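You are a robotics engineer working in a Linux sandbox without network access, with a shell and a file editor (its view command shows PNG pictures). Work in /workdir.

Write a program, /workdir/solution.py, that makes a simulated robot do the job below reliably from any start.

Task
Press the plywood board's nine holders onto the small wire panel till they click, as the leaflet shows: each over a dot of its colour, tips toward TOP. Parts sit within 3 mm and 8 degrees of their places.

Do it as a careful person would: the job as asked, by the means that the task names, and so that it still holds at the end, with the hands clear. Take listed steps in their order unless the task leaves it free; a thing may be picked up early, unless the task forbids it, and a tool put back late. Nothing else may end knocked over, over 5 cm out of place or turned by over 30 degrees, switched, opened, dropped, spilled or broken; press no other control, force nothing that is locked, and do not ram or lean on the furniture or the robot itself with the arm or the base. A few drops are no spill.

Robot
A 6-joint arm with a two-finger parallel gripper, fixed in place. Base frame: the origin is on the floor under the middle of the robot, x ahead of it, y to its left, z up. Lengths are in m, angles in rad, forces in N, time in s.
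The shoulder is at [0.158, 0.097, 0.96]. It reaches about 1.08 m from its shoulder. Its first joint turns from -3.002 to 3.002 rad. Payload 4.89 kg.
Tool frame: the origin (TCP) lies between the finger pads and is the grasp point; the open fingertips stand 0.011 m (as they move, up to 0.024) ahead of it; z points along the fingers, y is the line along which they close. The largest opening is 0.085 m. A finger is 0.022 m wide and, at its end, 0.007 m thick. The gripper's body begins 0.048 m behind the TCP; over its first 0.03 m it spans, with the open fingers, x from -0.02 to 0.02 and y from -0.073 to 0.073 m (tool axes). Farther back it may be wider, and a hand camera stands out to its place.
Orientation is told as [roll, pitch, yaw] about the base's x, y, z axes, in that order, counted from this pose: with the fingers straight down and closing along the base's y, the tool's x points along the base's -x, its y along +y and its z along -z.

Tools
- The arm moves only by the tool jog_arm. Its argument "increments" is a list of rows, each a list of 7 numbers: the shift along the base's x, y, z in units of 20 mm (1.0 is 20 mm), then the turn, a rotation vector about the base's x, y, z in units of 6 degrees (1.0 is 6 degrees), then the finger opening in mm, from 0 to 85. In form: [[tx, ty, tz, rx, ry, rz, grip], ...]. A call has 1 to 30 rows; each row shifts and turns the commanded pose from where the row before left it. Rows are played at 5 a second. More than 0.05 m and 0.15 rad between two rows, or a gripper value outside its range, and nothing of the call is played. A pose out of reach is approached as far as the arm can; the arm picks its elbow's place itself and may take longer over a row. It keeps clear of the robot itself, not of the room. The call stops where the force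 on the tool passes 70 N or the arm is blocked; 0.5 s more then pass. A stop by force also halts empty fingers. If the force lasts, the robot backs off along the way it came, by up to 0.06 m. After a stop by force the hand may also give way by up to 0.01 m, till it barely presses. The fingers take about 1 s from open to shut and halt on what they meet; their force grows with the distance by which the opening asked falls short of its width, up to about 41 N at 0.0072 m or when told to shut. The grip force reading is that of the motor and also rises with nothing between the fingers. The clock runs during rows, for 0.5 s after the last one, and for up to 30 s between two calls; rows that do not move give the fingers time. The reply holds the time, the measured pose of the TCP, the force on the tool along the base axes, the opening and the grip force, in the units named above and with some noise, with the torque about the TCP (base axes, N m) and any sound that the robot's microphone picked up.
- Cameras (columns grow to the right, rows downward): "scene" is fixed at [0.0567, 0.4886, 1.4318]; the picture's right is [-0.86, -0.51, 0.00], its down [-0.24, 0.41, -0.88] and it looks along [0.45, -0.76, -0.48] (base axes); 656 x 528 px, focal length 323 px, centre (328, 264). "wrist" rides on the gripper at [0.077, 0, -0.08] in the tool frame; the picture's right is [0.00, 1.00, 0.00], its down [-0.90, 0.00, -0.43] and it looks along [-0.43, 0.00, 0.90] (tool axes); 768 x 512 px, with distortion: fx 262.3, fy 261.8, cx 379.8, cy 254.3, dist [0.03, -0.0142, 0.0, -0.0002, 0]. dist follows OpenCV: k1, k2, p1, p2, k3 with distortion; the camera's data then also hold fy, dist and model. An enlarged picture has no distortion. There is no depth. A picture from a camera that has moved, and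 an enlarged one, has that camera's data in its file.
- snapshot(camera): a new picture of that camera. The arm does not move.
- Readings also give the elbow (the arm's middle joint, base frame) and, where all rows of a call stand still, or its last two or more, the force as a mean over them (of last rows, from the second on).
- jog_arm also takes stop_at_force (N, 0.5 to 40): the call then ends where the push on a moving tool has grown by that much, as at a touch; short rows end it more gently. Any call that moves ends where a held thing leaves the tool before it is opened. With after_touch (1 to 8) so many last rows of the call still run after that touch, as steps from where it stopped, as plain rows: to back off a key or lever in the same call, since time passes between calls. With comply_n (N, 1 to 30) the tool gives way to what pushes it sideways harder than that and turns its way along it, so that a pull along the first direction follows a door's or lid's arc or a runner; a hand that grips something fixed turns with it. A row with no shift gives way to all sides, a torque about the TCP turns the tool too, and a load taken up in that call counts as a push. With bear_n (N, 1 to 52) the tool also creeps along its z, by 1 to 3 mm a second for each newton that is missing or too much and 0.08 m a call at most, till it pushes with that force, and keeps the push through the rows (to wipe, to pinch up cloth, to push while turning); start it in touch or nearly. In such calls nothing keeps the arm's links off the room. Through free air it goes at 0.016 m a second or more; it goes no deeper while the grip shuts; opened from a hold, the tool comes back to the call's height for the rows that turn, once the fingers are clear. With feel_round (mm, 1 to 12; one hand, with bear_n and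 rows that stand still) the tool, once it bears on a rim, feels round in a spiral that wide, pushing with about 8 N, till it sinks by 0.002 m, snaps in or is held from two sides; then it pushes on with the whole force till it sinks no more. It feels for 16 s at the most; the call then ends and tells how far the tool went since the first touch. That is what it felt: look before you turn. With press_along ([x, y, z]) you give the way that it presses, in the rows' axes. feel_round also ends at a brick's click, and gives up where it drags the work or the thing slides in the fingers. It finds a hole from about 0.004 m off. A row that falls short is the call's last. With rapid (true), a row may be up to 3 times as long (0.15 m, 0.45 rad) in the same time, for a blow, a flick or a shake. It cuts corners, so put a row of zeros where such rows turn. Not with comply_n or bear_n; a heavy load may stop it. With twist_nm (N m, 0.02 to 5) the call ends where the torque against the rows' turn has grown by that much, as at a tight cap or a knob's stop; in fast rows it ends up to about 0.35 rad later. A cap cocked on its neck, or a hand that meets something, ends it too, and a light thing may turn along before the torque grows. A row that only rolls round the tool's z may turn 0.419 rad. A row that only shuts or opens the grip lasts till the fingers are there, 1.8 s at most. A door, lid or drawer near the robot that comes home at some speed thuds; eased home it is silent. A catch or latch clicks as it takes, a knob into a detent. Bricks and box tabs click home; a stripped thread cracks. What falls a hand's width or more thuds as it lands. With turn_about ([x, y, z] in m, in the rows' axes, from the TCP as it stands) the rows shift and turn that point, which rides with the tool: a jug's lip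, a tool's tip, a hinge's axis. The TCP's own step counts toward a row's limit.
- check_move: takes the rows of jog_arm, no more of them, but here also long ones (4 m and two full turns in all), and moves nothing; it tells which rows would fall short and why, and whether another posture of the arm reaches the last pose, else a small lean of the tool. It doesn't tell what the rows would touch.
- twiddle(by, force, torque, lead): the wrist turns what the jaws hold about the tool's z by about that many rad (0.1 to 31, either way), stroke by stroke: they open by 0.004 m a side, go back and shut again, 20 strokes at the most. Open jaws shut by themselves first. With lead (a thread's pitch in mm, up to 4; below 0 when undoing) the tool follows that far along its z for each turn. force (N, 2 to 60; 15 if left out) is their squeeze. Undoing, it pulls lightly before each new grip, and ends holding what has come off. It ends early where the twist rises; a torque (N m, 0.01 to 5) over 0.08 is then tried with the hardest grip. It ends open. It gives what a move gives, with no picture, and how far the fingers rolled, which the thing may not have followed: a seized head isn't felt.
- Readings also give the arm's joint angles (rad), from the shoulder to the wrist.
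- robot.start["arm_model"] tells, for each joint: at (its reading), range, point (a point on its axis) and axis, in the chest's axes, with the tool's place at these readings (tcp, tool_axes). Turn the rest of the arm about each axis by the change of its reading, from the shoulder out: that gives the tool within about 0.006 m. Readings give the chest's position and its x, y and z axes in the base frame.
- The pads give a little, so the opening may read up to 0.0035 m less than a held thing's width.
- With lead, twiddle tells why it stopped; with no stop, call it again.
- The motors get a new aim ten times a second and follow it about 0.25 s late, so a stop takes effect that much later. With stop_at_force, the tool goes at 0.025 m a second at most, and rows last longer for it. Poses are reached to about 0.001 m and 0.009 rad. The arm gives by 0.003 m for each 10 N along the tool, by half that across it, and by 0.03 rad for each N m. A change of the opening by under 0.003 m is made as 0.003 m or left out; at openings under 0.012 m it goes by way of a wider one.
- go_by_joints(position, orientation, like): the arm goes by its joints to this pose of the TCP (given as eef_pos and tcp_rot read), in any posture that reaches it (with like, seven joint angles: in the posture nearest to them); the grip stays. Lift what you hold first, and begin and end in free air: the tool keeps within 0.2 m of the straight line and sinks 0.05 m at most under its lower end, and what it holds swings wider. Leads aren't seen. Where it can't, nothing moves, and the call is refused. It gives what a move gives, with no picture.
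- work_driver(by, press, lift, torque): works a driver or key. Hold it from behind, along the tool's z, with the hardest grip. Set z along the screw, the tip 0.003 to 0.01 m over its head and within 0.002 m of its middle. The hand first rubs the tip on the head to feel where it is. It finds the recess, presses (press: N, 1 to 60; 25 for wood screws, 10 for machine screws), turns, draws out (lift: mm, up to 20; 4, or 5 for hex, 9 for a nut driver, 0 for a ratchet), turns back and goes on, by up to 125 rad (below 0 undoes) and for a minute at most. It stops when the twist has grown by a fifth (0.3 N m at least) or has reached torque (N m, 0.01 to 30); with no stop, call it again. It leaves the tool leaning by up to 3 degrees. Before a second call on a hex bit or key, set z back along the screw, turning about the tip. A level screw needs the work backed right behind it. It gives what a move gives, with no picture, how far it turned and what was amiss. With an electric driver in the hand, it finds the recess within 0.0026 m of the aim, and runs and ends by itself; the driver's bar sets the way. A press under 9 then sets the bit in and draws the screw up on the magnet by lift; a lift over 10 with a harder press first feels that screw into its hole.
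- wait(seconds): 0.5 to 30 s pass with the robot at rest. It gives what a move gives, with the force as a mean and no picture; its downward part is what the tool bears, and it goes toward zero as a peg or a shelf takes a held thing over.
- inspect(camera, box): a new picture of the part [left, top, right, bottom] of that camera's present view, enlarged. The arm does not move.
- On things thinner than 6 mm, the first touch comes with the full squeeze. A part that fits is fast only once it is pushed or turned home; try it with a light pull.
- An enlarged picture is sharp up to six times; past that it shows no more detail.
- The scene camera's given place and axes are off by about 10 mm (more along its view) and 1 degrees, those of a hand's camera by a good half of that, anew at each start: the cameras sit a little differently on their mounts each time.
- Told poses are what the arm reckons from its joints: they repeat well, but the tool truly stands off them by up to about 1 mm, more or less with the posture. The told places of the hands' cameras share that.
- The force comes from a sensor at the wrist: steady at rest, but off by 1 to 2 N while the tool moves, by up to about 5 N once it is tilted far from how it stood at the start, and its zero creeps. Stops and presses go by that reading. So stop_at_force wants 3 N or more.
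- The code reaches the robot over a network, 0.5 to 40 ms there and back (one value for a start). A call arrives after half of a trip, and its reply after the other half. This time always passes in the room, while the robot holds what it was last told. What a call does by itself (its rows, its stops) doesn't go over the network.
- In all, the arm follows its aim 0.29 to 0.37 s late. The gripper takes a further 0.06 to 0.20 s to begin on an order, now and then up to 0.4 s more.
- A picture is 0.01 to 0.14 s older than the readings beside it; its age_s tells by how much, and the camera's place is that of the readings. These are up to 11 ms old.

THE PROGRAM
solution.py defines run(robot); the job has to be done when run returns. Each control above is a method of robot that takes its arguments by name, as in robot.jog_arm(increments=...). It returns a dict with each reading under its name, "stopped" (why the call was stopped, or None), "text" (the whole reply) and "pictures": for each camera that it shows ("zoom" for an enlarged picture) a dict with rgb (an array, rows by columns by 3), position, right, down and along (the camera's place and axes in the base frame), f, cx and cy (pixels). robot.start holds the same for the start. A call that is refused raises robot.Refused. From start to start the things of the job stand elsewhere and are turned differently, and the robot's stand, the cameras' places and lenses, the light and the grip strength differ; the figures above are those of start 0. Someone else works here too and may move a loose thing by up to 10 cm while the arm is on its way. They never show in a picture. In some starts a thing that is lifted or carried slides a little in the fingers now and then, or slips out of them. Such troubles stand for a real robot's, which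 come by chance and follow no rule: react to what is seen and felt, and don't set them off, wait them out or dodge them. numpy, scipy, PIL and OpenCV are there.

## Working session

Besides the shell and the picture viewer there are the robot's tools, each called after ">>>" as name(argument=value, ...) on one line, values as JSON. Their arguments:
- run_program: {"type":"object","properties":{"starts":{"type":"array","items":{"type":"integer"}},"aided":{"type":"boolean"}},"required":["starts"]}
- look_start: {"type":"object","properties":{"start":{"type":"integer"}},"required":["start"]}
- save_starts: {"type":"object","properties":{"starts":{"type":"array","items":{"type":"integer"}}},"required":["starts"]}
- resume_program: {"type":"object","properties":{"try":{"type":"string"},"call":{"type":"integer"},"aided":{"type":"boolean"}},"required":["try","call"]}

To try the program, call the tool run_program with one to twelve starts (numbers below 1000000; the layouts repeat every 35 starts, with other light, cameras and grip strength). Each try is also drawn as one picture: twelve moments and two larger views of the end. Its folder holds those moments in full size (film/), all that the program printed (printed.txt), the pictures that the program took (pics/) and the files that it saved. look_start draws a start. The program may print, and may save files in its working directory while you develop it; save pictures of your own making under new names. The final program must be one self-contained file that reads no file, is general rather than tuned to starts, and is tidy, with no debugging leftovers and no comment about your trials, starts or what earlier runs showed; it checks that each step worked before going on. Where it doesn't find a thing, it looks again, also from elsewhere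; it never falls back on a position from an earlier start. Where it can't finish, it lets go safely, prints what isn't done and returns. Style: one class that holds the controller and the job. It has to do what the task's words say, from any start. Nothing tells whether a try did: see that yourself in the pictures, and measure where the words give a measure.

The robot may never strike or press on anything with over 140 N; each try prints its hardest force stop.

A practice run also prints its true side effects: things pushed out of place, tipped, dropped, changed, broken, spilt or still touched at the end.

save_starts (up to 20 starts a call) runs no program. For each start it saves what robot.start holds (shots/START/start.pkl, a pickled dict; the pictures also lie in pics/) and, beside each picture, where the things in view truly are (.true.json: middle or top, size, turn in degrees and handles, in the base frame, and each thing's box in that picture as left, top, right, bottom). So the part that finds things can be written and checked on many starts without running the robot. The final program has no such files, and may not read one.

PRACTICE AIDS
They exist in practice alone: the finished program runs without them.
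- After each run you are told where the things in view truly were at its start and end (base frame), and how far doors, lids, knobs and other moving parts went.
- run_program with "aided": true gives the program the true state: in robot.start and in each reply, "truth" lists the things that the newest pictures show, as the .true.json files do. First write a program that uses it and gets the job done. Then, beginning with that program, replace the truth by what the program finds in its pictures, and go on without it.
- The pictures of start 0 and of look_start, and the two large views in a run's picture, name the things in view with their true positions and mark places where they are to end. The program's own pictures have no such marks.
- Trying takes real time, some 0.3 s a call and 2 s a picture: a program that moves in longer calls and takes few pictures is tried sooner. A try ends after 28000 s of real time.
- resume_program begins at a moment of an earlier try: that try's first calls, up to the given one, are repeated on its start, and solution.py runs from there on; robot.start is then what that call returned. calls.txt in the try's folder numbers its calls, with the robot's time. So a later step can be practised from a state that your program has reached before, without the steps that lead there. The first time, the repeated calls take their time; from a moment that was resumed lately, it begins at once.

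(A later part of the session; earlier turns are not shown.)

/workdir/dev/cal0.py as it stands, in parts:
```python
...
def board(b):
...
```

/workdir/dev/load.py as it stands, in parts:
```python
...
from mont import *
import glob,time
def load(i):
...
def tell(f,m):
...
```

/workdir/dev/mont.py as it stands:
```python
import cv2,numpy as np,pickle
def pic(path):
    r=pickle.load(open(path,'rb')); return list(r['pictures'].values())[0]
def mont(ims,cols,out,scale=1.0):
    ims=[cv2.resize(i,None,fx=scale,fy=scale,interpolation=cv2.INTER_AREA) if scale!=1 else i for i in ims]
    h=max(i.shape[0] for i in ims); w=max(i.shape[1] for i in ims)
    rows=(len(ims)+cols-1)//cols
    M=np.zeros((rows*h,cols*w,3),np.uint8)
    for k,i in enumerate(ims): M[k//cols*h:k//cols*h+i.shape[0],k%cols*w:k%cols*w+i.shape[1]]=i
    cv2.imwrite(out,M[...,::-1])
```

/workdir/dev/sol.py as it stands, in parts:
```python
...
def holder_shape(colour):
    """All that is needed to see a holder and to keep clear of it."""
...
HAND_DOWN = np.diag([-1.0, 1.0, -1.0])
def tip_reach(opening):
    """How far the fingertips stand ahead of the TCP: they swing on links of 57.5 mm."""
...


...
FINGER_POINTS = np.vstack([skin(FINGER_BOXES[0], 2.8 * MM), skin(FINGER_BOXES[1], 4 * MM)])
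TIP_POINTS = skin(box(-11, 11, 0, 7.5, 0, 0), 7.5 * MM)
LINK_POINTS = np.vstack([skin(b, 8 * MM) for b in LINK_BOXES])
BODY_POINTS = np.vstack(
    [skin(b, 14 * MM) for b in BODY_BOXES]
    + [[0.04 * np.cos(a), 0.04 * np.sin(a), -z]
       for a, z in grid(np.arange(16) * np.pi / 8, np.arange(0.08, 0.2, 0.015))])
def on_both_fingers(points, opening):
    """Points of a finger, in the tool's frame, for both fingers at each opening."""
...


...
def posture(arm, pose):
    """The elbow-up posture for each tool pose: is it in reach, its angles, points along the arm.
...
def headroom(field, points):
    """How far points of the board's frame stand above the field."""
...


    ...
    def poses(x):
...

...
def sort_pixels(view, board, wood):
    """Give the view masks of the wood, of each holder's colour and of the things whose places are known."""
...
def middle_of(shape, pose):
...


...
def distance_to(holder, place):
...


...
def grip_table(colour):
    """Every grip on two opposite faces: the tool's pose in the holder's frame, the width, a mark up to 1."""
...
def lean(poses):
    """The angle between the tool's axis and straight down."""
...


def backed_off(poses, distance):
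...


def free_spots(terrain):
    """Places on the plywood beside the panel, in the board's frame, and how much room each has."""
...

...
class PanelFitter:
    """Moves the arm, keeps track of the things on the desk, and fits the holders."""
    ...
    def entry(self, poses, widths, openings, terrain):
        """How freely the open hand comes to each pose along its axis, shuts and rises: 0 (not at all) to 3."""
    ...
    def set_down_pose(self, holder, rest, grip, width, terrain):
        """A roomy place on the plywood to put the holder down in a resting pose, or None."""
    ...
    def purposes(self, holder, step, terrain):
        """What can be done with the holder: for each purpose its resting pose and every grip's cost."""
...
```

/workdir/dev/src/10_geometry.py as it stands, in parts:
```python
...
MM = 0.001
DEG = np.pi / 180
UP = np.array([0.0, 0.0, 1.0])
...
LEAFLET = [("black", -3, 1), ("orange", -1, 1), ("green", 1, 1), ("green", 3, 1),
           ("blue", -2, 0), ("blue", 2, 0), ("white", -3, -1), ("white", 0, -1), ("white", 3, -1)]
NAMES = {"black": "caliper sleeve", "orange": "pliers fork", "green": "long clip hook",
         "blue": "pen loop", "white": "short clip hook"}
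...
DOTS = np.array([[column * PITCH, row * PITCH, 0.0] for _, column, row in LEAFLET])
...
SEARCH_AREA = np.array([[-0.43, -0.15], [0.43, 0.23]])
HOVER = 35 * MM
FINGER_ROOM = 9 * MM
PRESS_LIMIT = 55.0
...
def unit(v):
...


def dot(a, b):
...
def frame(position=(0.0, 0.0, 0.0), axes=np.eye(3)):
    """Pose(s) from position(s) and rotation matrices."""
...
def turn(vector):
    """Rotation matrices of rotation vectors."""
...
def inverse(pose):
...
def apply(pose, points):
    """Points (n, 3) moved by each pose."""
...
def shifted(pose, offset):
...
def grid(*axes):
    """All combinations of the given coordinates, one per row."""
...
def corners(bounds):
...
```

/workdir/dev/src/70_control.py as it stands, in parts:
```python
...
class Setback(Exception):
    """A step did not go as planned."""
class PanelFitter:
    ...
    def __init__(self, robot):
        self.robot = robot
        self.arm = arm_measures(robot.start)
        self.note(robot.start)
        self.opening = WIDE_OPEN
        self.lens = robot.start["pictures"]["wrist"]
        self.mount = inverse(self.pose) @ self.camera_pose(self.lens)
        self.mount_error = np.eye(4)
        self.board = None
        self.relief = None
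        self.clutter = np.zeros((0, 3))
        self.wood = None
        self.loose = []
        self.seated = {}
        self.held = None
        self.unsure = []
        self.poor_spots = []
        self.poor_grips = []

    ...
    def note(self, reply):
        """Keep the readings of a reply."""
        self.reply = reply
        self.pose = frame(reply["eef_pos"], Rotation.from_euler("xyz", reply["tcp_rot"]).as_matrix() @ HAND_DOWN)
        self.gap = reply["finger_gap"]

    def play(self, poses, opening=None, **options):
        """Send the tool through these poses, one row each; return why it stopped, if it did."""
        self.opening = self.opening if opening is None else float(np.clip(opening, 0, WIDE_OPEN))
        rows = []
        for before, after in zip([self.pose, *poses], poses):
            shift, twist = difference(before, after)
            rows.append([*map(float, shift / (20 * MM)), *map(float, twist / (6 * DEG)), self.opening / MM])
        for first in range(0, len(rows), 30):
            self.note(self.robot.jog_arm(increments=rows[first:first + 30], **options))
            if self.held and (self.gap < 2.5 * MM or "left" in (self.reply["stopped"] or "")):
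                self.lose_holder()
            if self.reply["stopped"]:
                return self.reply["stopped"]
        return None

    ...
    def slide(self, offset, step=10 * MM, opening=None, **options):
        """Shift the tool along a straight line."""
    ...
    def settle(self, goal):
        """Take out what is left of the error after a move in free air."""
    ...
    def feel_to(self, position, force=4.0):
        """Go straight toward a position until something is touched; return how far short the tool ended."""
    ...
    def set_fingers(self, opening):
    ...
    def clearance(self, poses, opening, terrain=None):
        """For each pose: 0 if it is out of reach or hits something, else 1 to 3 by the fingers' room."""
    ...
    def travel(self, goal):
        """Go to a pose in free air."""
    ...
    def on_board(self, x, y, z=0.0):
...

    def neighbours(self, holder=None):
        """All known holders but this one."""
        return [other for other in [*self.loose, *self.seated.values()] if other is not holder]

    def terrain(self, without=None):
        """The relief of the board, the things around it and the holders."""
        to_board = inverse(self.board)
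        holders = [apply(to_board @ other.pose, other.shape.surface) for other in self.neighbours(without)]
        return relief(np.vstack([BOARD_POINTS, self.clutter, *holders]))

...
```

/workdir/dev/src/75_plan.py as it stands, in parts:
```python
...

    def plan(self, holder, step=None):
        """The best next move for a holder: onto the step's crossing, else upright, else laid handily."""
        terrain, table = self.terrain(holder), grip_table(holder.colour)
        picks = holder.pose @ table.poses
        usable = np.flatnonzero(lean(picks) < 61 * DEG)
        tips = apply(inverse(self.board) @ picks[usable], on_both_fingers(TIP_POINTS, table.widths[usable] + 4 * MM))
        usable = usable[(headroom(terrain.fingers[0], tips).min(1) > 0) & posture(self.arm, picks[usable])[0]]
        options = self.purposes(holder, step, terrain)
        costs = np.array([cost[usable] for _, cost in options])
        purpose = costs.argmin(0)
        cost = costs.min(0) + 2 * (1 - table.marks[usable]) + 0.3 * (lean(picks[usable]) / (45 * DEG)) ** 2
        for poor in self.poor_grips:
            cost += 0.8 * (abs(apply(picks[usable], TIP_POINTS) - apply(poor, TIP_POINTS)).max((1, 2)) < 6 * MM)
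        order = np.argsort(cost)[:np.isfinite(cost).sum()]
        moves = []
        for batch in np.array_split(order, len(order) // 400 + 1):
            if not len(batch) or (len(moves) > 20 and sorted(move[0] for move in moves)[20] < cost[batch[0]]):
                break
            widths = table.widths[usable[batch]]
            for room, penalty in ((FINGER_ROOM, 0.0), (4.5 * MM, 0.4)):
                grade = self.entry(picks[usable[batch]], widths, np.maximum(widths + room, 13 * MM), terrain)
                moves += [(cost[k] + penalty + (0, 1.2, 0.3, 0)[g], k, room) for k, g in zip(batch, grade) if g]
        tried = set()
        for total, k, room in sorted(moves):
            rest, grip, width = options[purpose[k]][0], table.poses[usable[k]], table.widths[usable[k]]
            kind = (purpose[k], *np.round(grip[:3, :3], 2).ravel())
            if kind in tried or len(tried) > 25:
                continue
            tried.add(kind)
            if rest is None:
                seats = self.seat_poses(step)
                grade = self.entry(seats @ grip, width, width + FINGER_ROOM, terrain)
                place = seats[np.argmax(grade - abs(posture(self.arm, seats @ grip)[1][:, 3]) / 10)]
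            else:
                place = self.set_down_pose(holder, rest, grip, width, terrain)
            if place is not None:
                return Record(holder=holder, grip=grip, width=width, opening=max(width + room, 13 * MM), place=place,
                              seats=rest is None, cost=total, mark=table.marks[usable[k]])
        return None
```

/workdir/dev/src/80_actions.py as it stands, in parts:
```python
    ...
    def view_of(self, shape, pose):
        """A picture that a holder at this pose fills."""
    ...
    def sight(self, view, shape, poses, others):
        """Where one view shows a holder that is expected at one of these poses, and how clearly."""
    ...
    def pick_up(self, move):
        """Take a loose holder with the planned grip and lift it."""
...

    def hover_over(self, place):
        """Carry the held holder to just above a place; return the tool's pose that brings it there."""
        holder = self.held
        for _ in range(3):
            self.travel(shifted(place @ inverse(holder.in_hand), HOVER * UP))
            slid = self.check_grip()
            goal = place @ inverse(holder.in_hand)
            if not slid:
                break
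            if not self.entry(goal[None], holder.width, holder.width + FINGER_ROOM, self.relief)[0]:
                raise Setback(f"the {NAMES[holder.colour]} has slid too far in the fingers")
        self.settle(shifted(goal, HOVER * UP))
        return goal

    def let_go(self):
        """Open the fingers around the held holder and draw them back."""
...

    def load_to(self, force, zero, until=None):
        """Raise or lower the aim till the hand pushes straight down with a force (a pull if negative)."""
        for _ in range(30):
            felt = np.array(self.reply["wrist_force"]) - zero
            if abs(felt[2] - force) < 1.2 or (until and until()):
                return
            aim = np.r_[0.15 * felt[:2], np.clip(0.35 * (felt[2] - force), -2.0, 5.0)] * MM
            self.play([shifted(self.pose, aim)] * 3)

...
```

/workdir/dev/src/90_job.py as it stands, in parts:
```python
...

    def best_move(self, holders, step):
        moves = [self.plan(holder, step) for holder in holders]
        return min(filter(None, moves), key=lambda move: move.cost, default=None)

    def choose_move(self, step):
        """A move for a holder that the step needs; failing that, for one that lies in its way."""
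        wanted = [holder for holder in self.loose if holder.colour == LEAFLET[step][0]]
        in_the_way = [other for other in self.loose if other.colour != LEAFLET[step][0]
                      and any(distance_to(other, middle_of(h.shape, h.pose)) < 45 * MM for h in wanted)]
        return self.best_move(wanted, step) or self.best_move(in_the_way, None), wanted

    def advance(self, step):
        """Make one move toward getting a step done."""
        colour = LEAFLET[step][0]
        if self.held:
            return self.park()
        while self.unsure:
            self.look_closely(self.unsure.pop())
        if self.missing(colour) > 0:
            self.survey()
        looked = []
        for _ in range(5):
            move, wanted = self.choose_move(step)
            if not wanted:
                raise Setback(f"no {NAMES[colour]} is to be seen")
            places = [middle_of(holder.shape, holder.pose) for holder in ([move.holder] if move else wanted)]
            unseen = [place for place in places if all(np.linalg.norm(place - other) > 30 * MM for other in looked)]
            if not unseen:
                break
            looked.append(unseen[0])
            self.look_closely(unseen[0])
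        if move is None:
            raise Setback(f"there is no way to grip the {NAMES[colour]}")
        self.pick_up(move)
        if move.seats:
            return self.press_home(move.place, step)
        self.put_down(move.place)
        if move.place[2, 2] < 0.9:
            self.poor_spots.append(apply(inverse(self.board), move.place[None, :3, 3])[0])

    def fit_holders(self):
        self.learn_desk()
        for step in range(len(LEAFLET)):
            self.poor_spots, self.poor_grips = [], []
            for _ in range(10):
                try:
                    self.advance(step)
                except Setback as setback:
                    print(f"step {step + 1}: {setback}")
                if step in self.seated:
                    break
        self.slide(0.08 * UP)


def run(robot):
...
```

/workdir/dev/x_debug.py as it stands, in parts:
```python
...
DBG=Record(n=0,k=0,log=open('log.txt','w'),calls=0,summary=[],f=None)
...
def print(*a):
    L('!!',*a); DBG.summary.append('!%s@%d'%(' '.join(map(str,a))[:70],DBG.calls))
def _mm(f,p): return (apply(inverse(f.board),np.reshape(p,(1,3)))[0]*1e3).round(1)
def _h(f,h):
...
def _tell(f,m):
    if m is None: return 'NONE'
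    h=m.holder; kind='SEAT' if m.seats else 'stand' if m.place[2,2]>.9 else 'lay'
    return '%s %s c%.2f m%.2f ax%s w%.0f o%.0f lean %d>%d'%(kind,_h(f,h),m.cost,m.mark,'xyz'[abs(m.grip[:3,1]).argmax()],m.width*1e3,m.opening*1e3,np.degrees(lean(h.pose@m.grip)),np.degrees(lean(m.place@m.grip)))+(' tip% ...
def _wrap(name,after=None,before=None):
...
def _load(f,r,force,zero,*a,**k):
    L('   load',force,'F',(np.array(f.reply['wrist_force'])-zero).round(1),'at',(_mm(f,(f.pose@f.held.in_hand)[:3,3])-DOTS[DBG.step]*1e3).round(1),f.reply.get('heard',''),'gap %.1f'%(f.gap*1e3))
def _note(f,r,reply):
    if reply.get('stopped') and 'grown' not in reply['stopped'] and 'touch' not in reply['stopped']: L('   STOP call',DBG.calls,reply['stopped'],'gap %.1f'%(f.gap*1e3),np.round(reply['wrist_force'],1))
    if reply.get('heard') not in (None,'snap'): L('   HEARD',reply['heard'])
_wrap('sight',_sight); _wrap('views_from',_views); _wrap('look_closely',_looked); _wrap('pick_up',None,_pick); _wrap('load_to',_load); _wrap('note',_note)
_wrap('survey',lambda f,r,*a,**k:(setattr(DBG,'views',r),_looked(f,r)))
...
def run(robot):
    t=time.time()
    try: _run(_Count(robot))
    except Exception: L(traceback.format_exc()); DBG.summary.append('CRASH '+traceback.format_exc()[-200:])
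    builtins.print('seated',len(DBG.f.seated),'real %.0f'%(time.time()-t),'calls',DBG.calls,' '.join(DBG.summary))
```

```bash
cd /workdir && head -75 runs/010_start1/log.txt | cut -c1-260
```

```text
  SURVEY#0 call 44  8 views: blue[-312   20    0] el0 az-100 s1.69 | blue[ 195 -114    0] el0 az165 s1.67 | green[-185   49    7] el-6 az-79 s1.65 | white[276 -14   9] el0 az-154 s1.61 | orange[181  78   8] el-5 az-21 s1.59 | white[180 -15   9] el0 az174 s1.56
STEP 1 call 44
  look#1 call 50 [-244.   58.    8.] 3 views: blue[-312   20    0] el0 az-100 s1.69 | green[-185   49    7] el-6 az-79 s1.65 | black[-244   58    8] el0 az127 s1.66
 t84 call 50 lay black[-244   58    8] el0 az127 s1.66 c3.20 m1.00 axz w25 o34 lean 0>0 at[-243   56]
   sight#0 free x1 sup 0.88 d [-0.  -0.4  0. ] [-0.3 -0.1 -0.1] gap 34.4
   settled [-0.1 -0.3 -0.5] [-0.   0.4 -0.2]
   feel short 1.0 [0.9 0.4 0.1] F [-0.2  0.3  0.3] 
   sight#1 held x1 sup 0.83 d [0.2 0.5 0.2] [-3.1 -0.8 -2.5] gap 24.8
   settled [-0.3  0.  -0.4] [-0.2 -0.   0.2]
   STOP call 63 stopped in row 13: the force on the tool changed by as much as was asked; the commanded pose now lies on the row's line, as far along as the tool got gap 24.8 [-0.5 -0.5  1.2]
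   feel short 2.5 [-0.1  0.   2.5] F [-0.5 -0.5  1.2] stop
STEP 1 call 65
  look#2 call 71 [-240.   44.    8.] 3 views: blue[-312   20    0] el0 az-100 s1.69 | green[-185   49    7] el-6 az-79 s1.65 | black[-239   44    9] el0 az-76 s1.63
 t125 call 71 stand black[-239   44    9] el0 az-76 s1.63 c2.03 m0.82 axx w24 o33 lean 30>59 at[-240   14]
   sight#2 free x1 sup 0.92 d [-0.4  0.3 -0.1] [-0.2 -0.5 -0.1] gap 34.0
   settled [ 0.2  0.1 -0.2] [-0.   0.1 -0.2]
   feel short 0.7 [-0.5 -0.3  0.2] F [-0.2  1.4  1. ] 
   STOP call 80 stopped in row 8: the held thing left the tool; the commanded pose is now the measured one gap 0.0 [0.4 0.1 1. ]
!! step 1: the caliper sleeve slipped out of the fingers
STEP 1 call 81
  look#3 call 87 [-240.   32.   10.] 3 views: blue[-312   20    0] el0 az-100 s1.69 | green[-185   49    7] el-6 az-79 s1.65 | black[-224   33    9] el0 az-73 s1.64
  look#4 call 93 [-224.   33.    9.] 3 views: green[-186   48    8] el-5 az-80 s1.73 | black[-224   33    9] el0 az-73 s1.61
 t165 call 93 stand black[-224   33    9] el0 az-73 s1.61 c2.03 m0.82 axx w24 o33 lean 30>59 at[-240   14]
   sight#3 free x1 sup 0.90 d [-0.3  0.  -0.1] [-0.2 -0.6 -0.3] gap 32.8
   settled [-0.1 -0.5 -0. ] [-0.1  0.  -0.1]
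   feel short 0.7 [ 0.3  0.6 -0. ] F [-0.3  1.3  1.3] 
   sight#4 held x1 sup 0.86 d [ 0.3 -0.2  0.3] [-0.1  1.   0.1] gap 24.0
   settled [-0.7  0.1  0.1] [-0.   0.1 -0.3]
   STOP call 106 stopped in row 13: the force on the tool changed by as much as was asked; the commanded pose now lies on the row's line, as far along as the tool got gap 24.0 [0.4 0.4 1. ]
   feel short 3.4 [1.  0.2 3.2] F [0.4 0.4 1. ] stop
STEP 1 call 108
  look#5 call 114 [-240.   15.   13.] 3 views: blue[-312   20    0] el0 az-100 s1.69 | green[-186   48    8] el-5 az-80 s1.73 | black[-241   15   12] el89 az-73 s1.73
 t211 call 114 SEAT black[-241   15   12] el89 az-73 s1.73 c-1.22 m0.99 axy w18 o27 lean 0>0 tip10.5
   sight#5 free x1 sup 0.87 d [-0.  -0.3  0. ] [-0.1 -2.2  0.1] gap 27.2
   settled [-0.1 -0.  -0.4] [ 0.1 -0.  -0. ]
   feel short 0.4 [-0.2  0.1 -0.2] F [-0.3 -0.2  0.4] 
   sight#6 held x1 sup 0.82 d [0.6 0.1 0.6] [-0.1  0.2  0. ] gap 18.0
   settled [ 0.1 -0.6 -0. ] [-0.3 -0.2 -0.4]
   settled [ 0.2 -0.2 -0.4] [-0.1  0.2  0.1]
   STOP call 130 stopped in row 7: the force on the tool changed by as much as was asked; the commanded pose now lies on the row's line, as far along as the tool got gap 18.0 [-0.3  0.1  1.6]
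   feel short 5.7 [ 0.  -0.1  5.7] F [-0.3  0.1  1.6] stop
   load 55.0 F [-1.7 -0.9 13.1] at [-0.3 -0.2  3.5] snap gap 18.0
   load 2.0 F [1.  2.1 2.5] at [-0.  -0.2  3.5]  gap 18.0
   load -2.5 F [ 0.3 -0.8 -1.7] at [-0.2 -0.6  3.7]  gap 18.0
   load 0.0 F [ 0.  -0.5 -0.5] at [-0.3 -0.5  3.5]  gap 18.0
   sight#7 free x1 sup 0.89 d [-0.4 -0.5 -0.2] [ 0.1  1.  -0.1] gap 27.2
STEP 2 call 142
  look#6 call 148 [181.  78.   8.] 3 views: orange[181  78   8] el-6 az-21 s1.74
 t268 call 148 stand orange[181  78   8] el-6 az-21 s1.74 c3.32 m0.18 axx w28 o37 lean 46>50 at[200  44]
   sight#8 free x1 sup 0.89 d [ 0.5 -0.3  0.4] [ 0.1 -0.9 -0. ] gap 37.2
   settled [-0.5  0.5  0.1] [ 0.  -0.1 -0.1]
   feel short 0.6 [-0.3 -0.6  0.1] F [-0.6  0.7  0.5] 
   sight#9 held x1 sup 0.88 d [-0.3  0.  -0.1] [ 0.1 -2.2  0.3] gap 28.0
   settled [0.2 0.6 0.3] [-0.3  0.1 -0.2]
   STOP call 161 stopped in row 13: the force on the tool changed by as much as was asked; the commanded pose now lies on the row's line, as far along as the tool got gap 28.0 [0.5 2.2 3.2]
   feel short 3.3 [0.5 0.2 3.3] F [0.5 2.2 3.2] stop
STEP 2 call 163
  look#7 call 169 [200.  44.  23.] 3 views: white[180 -15   9] el0 az174 s1.56 | orange[200  44  22] el89 az-175 s1.72
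 t314 call 169 SEAT orange[200  44  22] el89 az-175 s1.72 c-1.00 m0.92 axx w28 o37 lean 0>0 tip13.5
   sight#10 free x1 sup 0.88 d [-0.1  0.1  0.1] [-0.3  0.3 -0.1] gap 36.8
   settled [-0.1 -0.5  0.2] [-0.2  0.1  0.2]
   feel short 0.6 [-0.6  0.  -0.3] F [-0.3 -0.1  0.7] 
   sight#11 held x1 sup 0.48 d [ 0.3 -0.1  0.3] [-0.6 -2.4 -1. ] gap 28.0
   sight#12 held x175 sup 0.84 d [-0.5 -0.1  8.5] [-0.2 -0.2 -0.2] gap 28.0
   sight#13 held x1 sup 0.87 d [ 0.1 -0.1 -0. ] [ 0.  -0.1  0.1] gap 28.0
   settled [ 0.3 -0.7  0.3] [-0.   0.2 -0.2]
   settled [ 0.2  0.1 -0.1] [ 0.4 -0.   0.3]
   STOP call 187 stopped in row 7: the force on the tool changed by as much as was asked; the commanded pose now lies on the row's line, as far along as the tool got gap 28.0 [-0.2  0.   0.8]
   feel short 3.9 [0.1 0.2 3.9] F [-0.2  0.   0.8] stop
   load 55.0 F [-2.4  0.6 29. ] at [-0.3  0.   1.8] snap gap 28.0
   load 2.0 F [ 0.2 -0.2  1.7] at [-0.3 -0.2  2.1]  gap 28.0
   load -2.5 F [ 0.4 -0.2 -0.6] at [-0.2 -0.6  3.7]  gap 28.0
!! step 2: the pliers fork didn't catch on the wires
STEP 2 call 205
   sight#14 held x1 sup 0.88 d [-0.2  0.2 -0.2] [ 0.1 -0.   0.1] gap 28.0
```

```bash
cd /workdir && grep -v -e settled -e "STOP.*as was asked" runs/010_start3/log.txt | sed -n '125,165p' | cut -c1-200; python3 - <<'EOF'
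import sys; sys.path.insert(0,'dev')
from mont import *
k=cv2.imread('runs/010_start3/k007.jpg')[...,::-1]
ims=[k[:,i*768:(i+1)*768] for i in range(3)]+[cv2.imread(f'runs/010_start3/d0{n}.jpg')[...,::-1] for n in (11,13,14)]
mont(ims,3,'v/m.png',0.65)
EOF
```

```text
   load 55.0 F [-1.9 -1.3 18.2] at [0.  0.2 3.3] snap gap 14.0
   load 2.0 F [-0.2  0.   3.1] at [0.  0.2 3.3]  gap 14.0
   load -2.5 F [-0.1  0.6 -2.3] at [ 0.5 -0.1  4.2]  gap 14.0
   load 0.0 F [-0.2 -0.2 -0.8] at [ 0.4 -0.   3.3]  gap 14.0
   sight#20 free x1 sup 0.91 d [-1.1  0.2 -0.6] [-0.   1.3  0.2] gap 23.2
STEP 6 call 356
  look#19 call 362 [279.  -1.   8.] 3 views: white[282  52   8] el0 az59 s1.47 | blue[280   0   8] el0 az-101 s1.84
 t670 call 362 stand blue[280   0   8] el0 az-101 s1.84 c3.25 m0.18 axx w19 o28 lean 50>40 at[270 -16]
   sight#21 free x1 sup 0.96 d [-0.1 -1.4 -0. ] [-0.   0.4 -0.2] gap 28.4
   feel short 1.1 [-0.1  0.5 -0.9] F [ 0.1 -1.   0.5] 
   sight#22 held x1 sup 0.92 d [0.  0.4 0. ] [-0.8  0.2  0.6] gap 19.6
   feel short 3.2 [ 0.6 -0.1  3.1] F [0.8 0.2 1.9] stop
STEP 6 call 377
  look#20 call 383 [270. -15.  17.] 3 views: white[282  52   8] el0 az59 s1.47 | blue[270 -15  16] el89 az74 s1.76
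 t715 call 383 SEAT blue[270 -15  16] el89 az74 s1.76 c-1.09 m1.00 axy w14 o23 lean 0>0 tip16.5
   sight#23 free x1 sup 0.11 d [-0.2 -0.3 -0.1] [0.9 0.  0.3] gap 23.6
!! step 6: the pen loop is no longer where it was
STEP 6 call 386
  look#21 call 392 [270. -15.  16.] 3 views: white[282  52   8] el0 az59 s1.47
  look#22 call 398 [201.  33.  16.] 3 views: blue[203  32  16] el89 az-137 s1.78
 t747 call 398 SEAT blue[203  32  16] el89 az-137 s1.78 c-1.09 m1.00 axy w14 o23 lean 0>0 tip16.5
   sight#24 free x1 sup 0.90 d [0.1 0.7 0.1] [-0.1 -0.3 -0.1] gap 23.6
   feel short 1.0 [-0.6 -0.5  0.7] F [0.3 0.6 0.6] 
   sight#25 held x1 sup 0.99 d [-0.5 -0.2 -0.4] [ 0.1  1.  -0. ] gap 14.0
   feel short 5.1 [ 0.2 -0.5  5.1] F [0.  0.1 1.3] stop
   load 55.0 F [-2.6 -1.7 25. ] at [ 0.7 -0.   3.1] snap gap 14.0
   load 2.0 F [ 1.8 -0.9  2.8] at [ 0.8 -0.7  3.1]  gap 14.0
   load -2.5 F [-0.3 -2.2 -0.9] at [ 0.4 -0.   5.1]  gap 14.0
!! step 6: the pen loop didn't catch on the wires
STEP 6 call 430
   sight#26 held x1 sup 0.97 d [0.1 0.5 0.1] [-0.1 -0.4 -0. ] gap 14.0
   feel short 13.3 [-0.5  0.5 13.3] F [ 0.   0.2 -0.9] stop
!! step 6: something lies where the holder was to be put down
STEP 6 call 436
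   sight#27 held x1 sup 0.99 d [-0.1 -0.2 -0.1] [0.1 0.2 0.1] gap 14.0
   feel short 12.5 [ 0.2  0.5 12.5] F [-0.3  0.1 -1.5] stop
!! step 6: something lies where the holder was to be put down
STEP 6 call 442
   sight#28 held x1 sup 0.99 d [-0.   0.1 -0. ] [ 0.   0.5 -0. ] gap 14.0
   feel short 12.6 [ 0.4 -0.4 12.6] F [-0.1  0.3 -1.2] stop
!! step 6: something lies where the holder was to be put down
```

View /workdir/v/m.png

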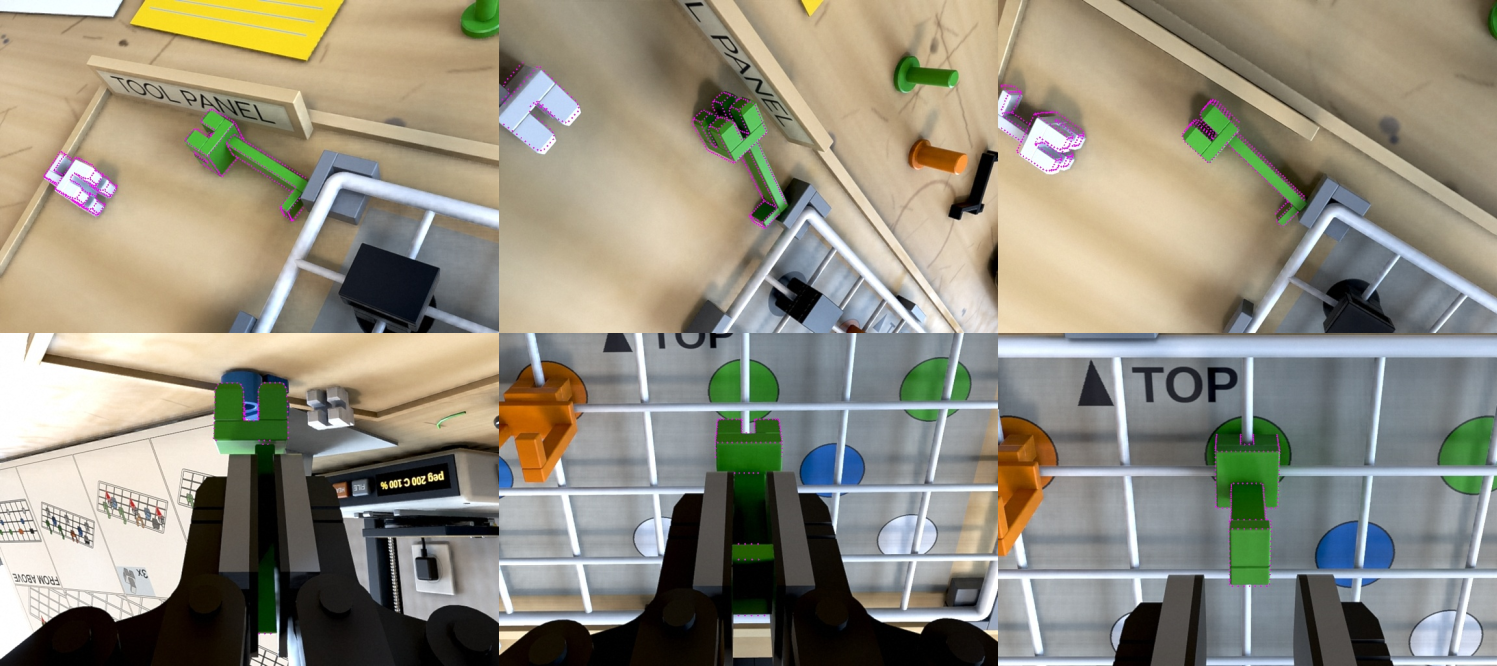

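```bash
cd /workdir && cat >> dev/load.py <<'EOF'
def unslim(d,board=None,wood=None):
    v=Record(rgb=cv2.imdecode(d['jpg'],1),**{k:d[k] for k in d if k!='jpg'})
    if board is not None: sort_pixels(v,board,wood)
    return v
def H(c,p): return Record(colour=c,shape=holder_shape(c),pose=p,score=1.5)
def state(run,k,before=False):
    D=pickle.load(open(f'/workdir/runs/{run}/k{k:03d}.pkl','rb')); S=D['before'] if before else D
    f=PanelFitter.__new__(PanelFitter); f.arm=Record(**S['arm']); f.board=S['board']; f.wood=S['wood']; f.pose=S['pose']
    f.seated={k:H(*v) for k,v in S['seated'].items()}; f.loose=[H(*v) for v in S['loose']]
    f.poor_spots=[]; f.poor_grips=[]; f.unsure=[]; f.held=None; f.clutter=pickle.load(open(f'/workdir/runs/{run}/clutter.pkl','rb'))
    f.relief=f.terrain(); return f,D
def mm(f,p): return (apply(inverse(f.board),np.reshape(p,(1,3)))[0]*1e3).round(1)
EOF
sed -i 's/^import glob,time/import glob,time,pickle/' dev/load.py
cat > /tmp/t.py <<'EOF'
from load import *
f,D=state('010_start3',7)
h=[h for h in f.loose if h.colour=='green'][0]
terrain, table = f.terrain(h), grip_table(h.colour)
picks=h.pose@table.poses
u=np.flatnonzero(lean(picks)<61*DEG); print(len(table.poses),len(u))
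tips = apply(inverse(f.board) @ picks[u], on_both_fingers(TIP_POINTS, table.widths[u] + 4 * MM))
a=headroom(terrain.fingers[0], tips).min(1) > 0; b=posture(f.arm,picks[u])[0]; print(a.sum(),b.sum(),(a&b).sum())
u=u[a&b]
for room in (9,4.5):
    g=f.entry(picks[u],table.widths[u],np.maximum(table.widths[u]+room*MM,13*MM),terrain); print(room,np.bincount(g))
opts=f.purposes(h,3,terrain)
ok=u[g>0]
print([np.isfinite(c[ok]).sum() for _,c in opts])
print(np.unique(np.round(table.widths[ok]*1e3),return_counts=True), np.round(np.degrees(lean(picks[ok]))).min(),table.marks[ok].max())
sp,room=free_spots(terrain); print(np.sort(room)[-20:])
for k in ok[::max(1,len(ok)//10)]:
    p=np.argmin([c[k] for _,c in opts]); print(p,opts[p][1][k],np.degrees(lean(picks[k])), f.set_down_pose(h,opts[p][0],table.poses[k],table.widths[k],terrain) is not None)
EOF
cd dev && OMP_NUM_THREADS=1 PYTHONPATH=. python3 /tmp/t.py
```

```text
Traceback (most recent call last):
  File "/tmp/t.py", line 1, in <module>
    from load import *
  File "/workdir/dev/load.py", line 2, in <module>
    from sol import *
  File "/workdir/dev/sol.py", line 16, in <module>
    import cv2
ModuleNotFoundError: No module named 'cv2'
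```

```bash
cd /workdir/dev && echo "$PYTHONPATH" && OMP_NUM_THREADS=1 PYTHONPATH=.:$PYTHONPATH python3 /tmp/t.py
```

```text
132240 25552
1292 16858 986
9 [986]
4.5 [986]
[np.int64(0), np.int64(0), np.int64(0), np.int64(0), np.int64(0), np.int64(0)]Traceback (most recent call last):
  File "/tmp/t.py", line 15, in <module>
    print(np.unique(np.round(table.widths[ok]*1e3),return_counts=True), np.round(np.degrees(lean(picks[ok]))).min(),table.marks[ok].max())
                                                                        ~~~~~~~~~~~~~~~~~~~~~~~~~~~~~~~~~~~~~~~~~^^
    return umr_minimum(a, axis, None, out, keepdims, initial, where)
ValueError: zero-size array to reduction operation minimum which has no identity
```

```bash
cd /workdir/dev && cat > /tmp/t.py <<'EOF'
from load import *
f,D=state('010_start3',7)
h=[h for h in f.loose if h.colour=='green'][0]
terrain, table = f.terrain(h), grip_table(h.colour)
picks=h.pose@table.poses
print(np.round((inverse(f.board)@h.pose)[:3]*[1,1,1,1e3],2), apply(inverse(f.board)@h.pose,h.shape.corners)[:,2].min())
u=np.flatnonzero((lean(picks)<25*DEG)&(table.widths<6*MM))
print(len(u))
tips = apply(inverse(f.board) @ picks[u], on_both_fingers(TIP_POINTS, table.widths[u] + 4 * MM))
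a=headroom(terrain.fingers[0], tips).min(1) > 0; b=posture(f.arm,picks[u])[0]; print(a.sum(),b.sum(),(a&b).sum())
u=u[a&b]
P=picks[u]; loc=inverse(f.board)@P
for op in (13*MM,5*MM):
    o=np.full(len(u),op)
    print('arm',(headroom(terrain.arm,apply(inverse(f.board),posture(f.arm,P)[2])).min(1)>0).sum(),'links',(headroom(terrain.links,apply(loc,on_both_fingers(LINK_POINTS,o))).min(1)>0).sum(),'body',(headroom(terrain.body,apply(loc,BODY_POINTS)).min(1)>0).sum(),
     'fing',[(headroom(t,apply(loc,on_both_fingers(FINGER_POINTS,o))).min(1)>0).sum() for t in terrain.fingers])
k=np.argmax(headroom(terrain.fingers[0],apply(loc,on_both_fingers(FINGER_POINTS,o*0+.013))).min(1)); pts=apply(loc[k],on_both_fingers(FINGER_POINTS,.013)); hr=headroom(terrain.fingers[0],pts); print(hr.min(),pts[hr.argmin()]*1e3,loc[k][:3,3]*1e3)
pts=apply(loc[k],BODY_POINTS); hr=headroom(terrain.body,pts); print(hr.min(),pts[hr.argmin()]*1e3)
pts=apply(loc[k],on_both_fingers(LINK_POINTS,.013)); hr=headroom(terrain.links,pts); print(hr.min(),pts[hr.argmin()]*1e3)
hh=terrain.bare.heights; im=cv2.applyColorMap(np.uint8(np.clip((hh.T[::-1]+.009)*4000,0,255)),cv2.COLORMAP_JET); cv2.imwrite('/workdir/v/m.png',im)
EOF
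export OMP_NUM_THREADS=1 PYTHONPATH=.:$PYTHONPATH; python3 /tmp/t.py
```

```text
[[   0.1    -0.23    0.97 -211.42]
 [  -0.03   -0.97   -0.23   75.56]
 [   0.99   -0.     -0.1     9.98]] -0.0005336397103328071
1286
620 1286 620
arm 620 links 620 body 606 fing [np.int64(0), np.int64(0), np.int64(0)]
arm 620 links 620 body 606 fing [np.int64(376), np.int64(136), np.int64(2)]
-0.00449395116534702 [-171.42   91.34   20.05] [-163.91   67.98   30.67]
-0.00010298470681534277 [-54.16  36.07  57.85]
0.018287057451645244 [-146.15   42.75   36.29]
```

View /workdir/v/m.png

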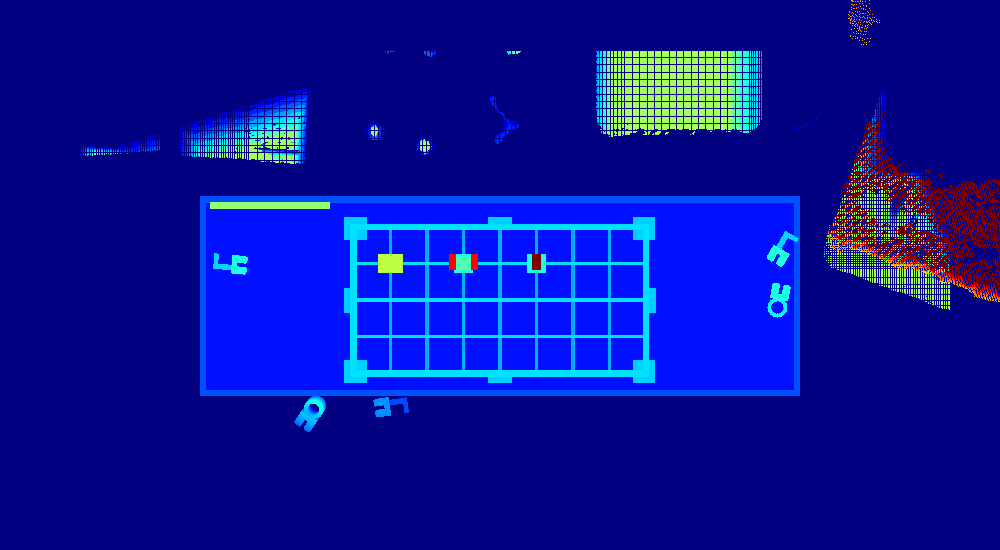

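```bash
cd /workdir && python3 - <<'EOF'
p='/workdir/dev/src/80_actions.py'; s=open(p).read()
i=s.index("    def load_to(")
s=s[:i]+'''    def drag(self, move):
        """Slide a holder to a roomier place with the shut fingertips on top of it."""
        self.poor_grips.append(move.tool)
        self.set_fingers(0)
        self.travel(shifted(move.tool, HOVER * UP))
        if self.feel_to(move.tool[:3, 3] - 4 * MM * UP, 3.0) < 8 * MM and self.reply["stopped"]:
            self.slide(-MM * UP)
            self.slide(move.way, step=3 * MM, stop_at_force=8.0)
        self.slide(HOVER * UP, step=6 * MM)
        self.unsure.append(middle_of(move.holder.shape, move.holder.pose) + move.way / 2)

    # ------------------------------------------------------------ pressing a holder home

    def force_at_rest(self):
        self.play([self.pose] * 3)
        return np.array(self.reply["wrist_force"])

    def load_to(self, force, zero, till_click=False):
        """Lower or raise the aim in small steps till the hand pushes straight down with a force."""
        for _ in range(30):
            felt = np.array(self.reply["wrist_force"]) - zero
            if abs(felt[2] - force) < 1.5 or (till_click and self.clicked):
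                return
            aim = np.r_[0.15 * felt[:2], np.clip(0.35 * (felt[2] - force), -2.0, 5.0)] * MM
            self.play([shifted(self.pose, aim)] * 3)

    def push_till_click(self, zero):
        """Push down ever harder till it clicks, then ease off.

        The panel lies loose in its brackets, so the hand must never pull on a seated holder.
        """
        self.load_to(PRESS_LIMIT, zero, till_click=True)
        self.load_to(2.0, zero)

    def straddle(self, place):
        """Lower the held holder till its legs straddle both wires; return the force reading in free air."""
        for x, y in ((0, 0), (-1.5, 0), (1.5, 0), (0, 1.3), (0, -1.3), (-3, 0), (3, 0)):
            aim = self.hover_over(place, [x * MM, y * MM, 0.0])
            zero = self.force_at_rest()
            if self.feel_to(aim[:3, 3] - 3 * MM * UP, 8.0) < 7.5 * MM or self.clicked:
                return zero
            self.slide(shifted(aim, HOVER * UP)[:3, 3] - self.pose[:3, 3], step=6 * MM)
        raise Setback(f"the legs of the {NAMES[self.held.colour]} don't go over the wires")

    def press_on_top(self, holder):
        """Press a holder that stands on its crossing with the shut fingertips."""
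        top = holder.shape.corners[holder.shape.corners[:, 2] > holder.shape.height - 0.1 * MM].mean(0) * [0, 0, 1]
        tool = frame(apply(holder.pose, top[None])[0] - tip_reach(0.0) * self.pose[:3, 2], self.pose[:3, :3])
        self.set_fingers(0)
        self.settle(shifted(tool, 10 * MM * UP))
        zero = self.force_at_rest()
        self.feel_to(tool[:3, 3] - 3 * MM * UP)
        if self.reply["stopped"]:
            self.push_till_click(zero)
        self.slide(HOVER * UP, step=6 * MM)

    def sits_at(self, holder, place):
        """Whether the hand camera shows the holder at this place."""
        seen, support = self.sight(self.view_of(holder.shape, place), holder.shape, [place], self.neighbours(holder))
        return support > 0.45 and abs(apply(seen, holder.shape.corners) - apply(place, holder.shape.corners)).max() < 3 * MM

    def press_home(self, place, step):
        """Press the held holder onto its crossing till it clicks, and let go."""
        self.clicked = False
        self.push_till_click(self.straddle(place))
        holder = self.let_go()
        holder.pose = place
        if not self.clicked and self.sits_at(holder, place):
            self.press_on_top(holder)
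        if not self.clicked:
            self.unsure.append(middle_of(holder.shape, place))
            raise Setback(f"the {NAMES[holder.colour]} didn't click")
        self.seated[step] = holder
        self.relief = self.terrain()
        if not self.sits_at(holder, place):
            print("DOUBT", step)
'''
s=s.replace('''    def hover_over(self, place):
        """Carry the held holder to just above a place; return the tool's pose that brings it there."""''','''    def hover_over(self, place, aside=(0.0, 0.0, 0.0)):
        """Carry the held holder to just above a place; return the tool's pose that brings it there."""''')
s=s.replace('''            goal = place @ inverse(holder.in_hand)
''','''            goal = place @ inverse(holder.in_hand) @ frame(aside)
''')
open(p,'w').write(s)

p='/workdir/dev/src/70_control.py'; s=open(p).read()
s=s.replace('''        self.gap = reply["finger_gap"]
''','''        self.gap = reply["finger_gap"]
        self.clicked |= any(sound in reply.get("heard", "") for sound in ("snap", "click"))
''')
s=s.replace('''        self.note(robot.start)
''','''        self.clicked = False
        self.note(robot.start)
''')
s=s.replace('''"left" in (self.reply''','''"left the tool" in (self.reply''')
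s=s.replace('''    def neighbours(self, holder=None):
        """All known holders but this one."""
        return [other for other in [*self.loose, *self.seated.values()] if other is not holder]

    def terrain(self, without=None):''','''    def neighbours(self, *without):
        """All known holders but these."""
        return [other for other in [*self.loose, *self.seated.values()] if all(other is not h for h in without)]

    def terrain(self, *without):''')
s=s.replace("self.neighbours(without)]","self.neighbours(*without)]")
open(p,'w').write(s)

p='/workdir/dev/src/75_plan.py'; s=open(p).read()
s=s.replace('''    def plan(self, holder, step=None):
        """The best next move for a holder: onto the step's crossing, else upright, else laid handily."""
        terrain, table = self.terrain(holder), grip_table(holder.colour)
''','''    def plan(self, holder, step, terrain):
        """The best next move for a holder: onto the step's crossing, else upright, else laid handily."""
        table = grip_table(holder.colour)
''')
s=s.replace("np.maximum(widths + room, 13 * MM)","widths + room").replace("opening=max(width + room, 13 * MM)","opening=width + room")
s=s.replace("seats=rest is None, cost=total,",'kind="seat" if rest is None else "move", cost=total,')
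s+='''
    def plan_drag(self, holder, step):
        """A fingertip pose on top of a holder, and a way to slide it to where it is easier to grip."""
        terrain = self.terrain(holder)
        points = apply(inverse(self.board) @ holder.pose, holder.shape.surface[::7])
        top = points[points[:, 2] > points[:, 2].max() - 1.5 * MM].mean(0)
        outward = unit((self.on_board(*top) - self.arm.shoulder) * [1, 1, 0])
        x, y, roll, tilt = grid(*[np.arange(-6, 7, 3) * MM] * 2, np.arange(0, 360, 30) * DEG, [0, 15 * DEG, 30 * DEG]).T
        axes = turn(np.outer(tilt, np.cross(outward, UP))) @ turn(np.outer(roll, UP)) @ HAND_DOWN
        tips = apply(self.board, np.stack([top[0] + x, top[1] + y, points[:, 2].max() + 0 * x], -1))
        tools = backed_off(frame(tips, axes), tip_reach(0.0))
        cost = np.hypot(x, y) / (6 * MM) + tilt / (15 * DEG) + abs(posture(self.arm, tools)[1][:, 3]) / 10
        cost += sum(abs(tools - poor).max((1, 2)) < 0.01 for poor in self.poor_grips)
        cost[self.entry(shifted(tools, -2 * MM * UP), 0.0, 0.0, terrain) < 2] = np.inf
        tools = tools[np.argsort(cost)[:min(60, np.isfinite(cost).sum())]]

        floor = points[:, 2].min()
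        room = ndimage.distance_transform_edt(terrain.bare.heights < floor + 6 * MM) * terrain.bare.cell
        room = Record(heights=-room, origin=terrain.bare.origin, cell=terrain.bare.cell)
        ways = []
        for way in turn(np.outer(np.arange(24) * 15 * DEG, UP))[:, 0]:
            path = points + np.arange(16)[:, None, None] * 3 * MM * way
            caught = (headroom(terrain.bare, path) < -1.5 * MM).mean(1)
            free = np.cumprod((caught <= caught[0] + 0.004) & (path[..., 1].min(1) > DESK_FRONT)).sum()
            for k in range(3, free, 3):
                gain = np.minimum(headroom(room, path[k] * [1, 1, 0]), 25 * MM).mean()
                ways.append((gain - 0.02 * k * 3 * MM * (1 + 4 * dot(self.board[:3, :3] @ way, outward)), k * 3 * MM * way))
        moves = []
        for _, way in sorted(ways, key=lambda item: -item[0])[:40:4]:
            way, clear = self.board[:3, :3] @ way, tools
            for share in np.linspace(0.2, 1, 5):
                clear = clear[self.clearance(shifted(clear, share * way - 2 * MM * UP), 0.0, terrain) >= 2]
            if len(clear) and len(moves) < 4:
                after = self.plan(Record(**{**vars(holder), "pose": shifted(holder.pose, way)}), step, terrain)
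                moves.append(Record(kind="drag", holder=holder, tool=clear[0], way=way,
                                    cost=4.0 + (after.cost if after else 10.0)))
        return min(moves, key=lambda move: move.cost, default=None)
'''
open(p,'w').write(s)
p='/workdir/dev/src/10_geometry.py'; s=open(p).read()
s=s.replace("HOVER = 35","DESK_FRONT = -0.125\nHOVER = 35")
open(p,'w').write(s)

p='/workdir/dev/src/90_job.py'; s=open(p).read()
i=s.index("    def best_move("); j=s.index("    def advance(")
s=s[:i]+'''    def choose_move(self, step):
        """A move for a holder that the step needs; if none is easy, one that makes room for it."""
        wanted = [holder for holder in self.loose if holder.colour == LEAFLET[step][0]]
        moves = [self.plan(holder, step, self.terrain(holder)) for holder in wanted]
        if all(move is None or move.cost > 6.0 for move in moves):
            for holder in wanted:
                moves.append(self.plan_drag(holder, step))
                for other in self.loose:
                    if other is not holder and distance_to(other, middle_of(holder.shape, holder.pose)) < 60 * MM:
                        after, move = self.plan(holder, step, self.terrain(holder, other)), self.plan(other, None, self.terrain(other))
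                        if after and move:
                            move.cost += after.cost
                            moves.append(move)
        return min(filter(None, moves), key=lambda move: move.cost, default=None), wanted

'''+s[j:]
s=s.replace('''        self.pick_up(move)
        if move.seats:
''','''        if move.kind == "drag":
            return self.drag(move)
        self.pick_up(move)
        if move.kind == "seat":
''')
s=s.replace('''                if step in self.seated:
                    break
''','''                if step in self.seated:
                    break
            else:
                break
''')
open(p,'w').write(s)

p='/workdir/dev/x_debug.py'; s=open(p).read()
s=s.replace("    h=m.holder; kind='SEAT' if m.seats","    if m.kind=='drag': return 'DRAG %s way %s c%.2f lean %d'%(_h(f,m.holder),(m.way@f.board[:3,:3]*1e3).round(),m.cost,np.degrees(lean(m.tool)))\n    h=m.holder; kind='SEAT' if m.seats")
s=s.replace("m.seats","m.kind=='seat'").replace("('S' if","('D' if m.kind=='drag' else 'S' if").replace("_wrap('pick_up',None,_pick);","_wrap('pick_up',None,_pick); _wrap('drag',None,_pick); _wrap('press_on_top',None,lambda f,h: print('TOP PRESS'));")
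s=s.replace("(_mm(f,(f.pose@f.held.in_hand)[:3,3])-DOTS[DBG.step]*1e3).round(1),f.reply.get('heard','')","(_mm(f,(f.pose@f.held.in_hand if f.held else f.pose)[:3,3])-DOTS[DBG.step]*1e3).round(1),f.clicked")
s=s.replace("'grown' not in reply['stopped'] and 'touch' not in reply['stopped']","'as was asked' not in reply['stopped']")
s=s.replace("DBG.summary.append('!%s@%d'%(' '.join(map(str,a))[:70],DBG.calls))","DBG.summary.append('!%s@%d'%(' '.join(map(str,a)).split(': ')[-1][-26:],DBG.calls))")
s=s.replace("' '.join(DBG.summary))","' '.join(DBG.summary)[-700:])")
open(p,'w').write(s)
p='/workdir/dev/load.py'; s=open(p).read()
s=s.replace("    h=m.holder; kind='SEAT' if m.seats","    if m.kind=='drag': return 'DRAG way %s c%.2f lean %d'%((m.way@f.board[:3,:3]*1e3).round(),m.cost,np.degrees(lean(m.tool)))\n    h=m.holder; kind='SEAT' if m.seats").replace("m.seats","m.kind=='seat'")
open(p,'w').write(s)
EOF
python3 dev/build.py dev/x_debug.py; cat > /tmp/t.py <<'EOF'
from load import *
f,D=state('010_start3',7)
h=[h for h in f.loose if h.colour=='green'][0]
t=time.time(); print(tell(f,f.plan(h,3,f.terrain(h))),time.time()-t)
t=time.time(); print(tell(f,f.plan_drag(h,3)),time.time()-t)
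t=time.time(); print(tell(f,f.choose_move(3)[0]),time.time()-t)
EOF
cd dev; export OMP_NUM_THREADS=1 PYTHONPATH=.:$PYTHONPATH; python3 /tmp/t.py
```

```text
lay c5.83 m0.50 axy w5 o10 lean 10>11 at[-207   71] 2.7906746864318848
DRAG way [-18. -31.   0.] c7.23 lean 0 9.071560144424438
lay c5.83 m0.50 axy w5 o10 lean 10>11 at[-207   71] 1.9769785404205322
```

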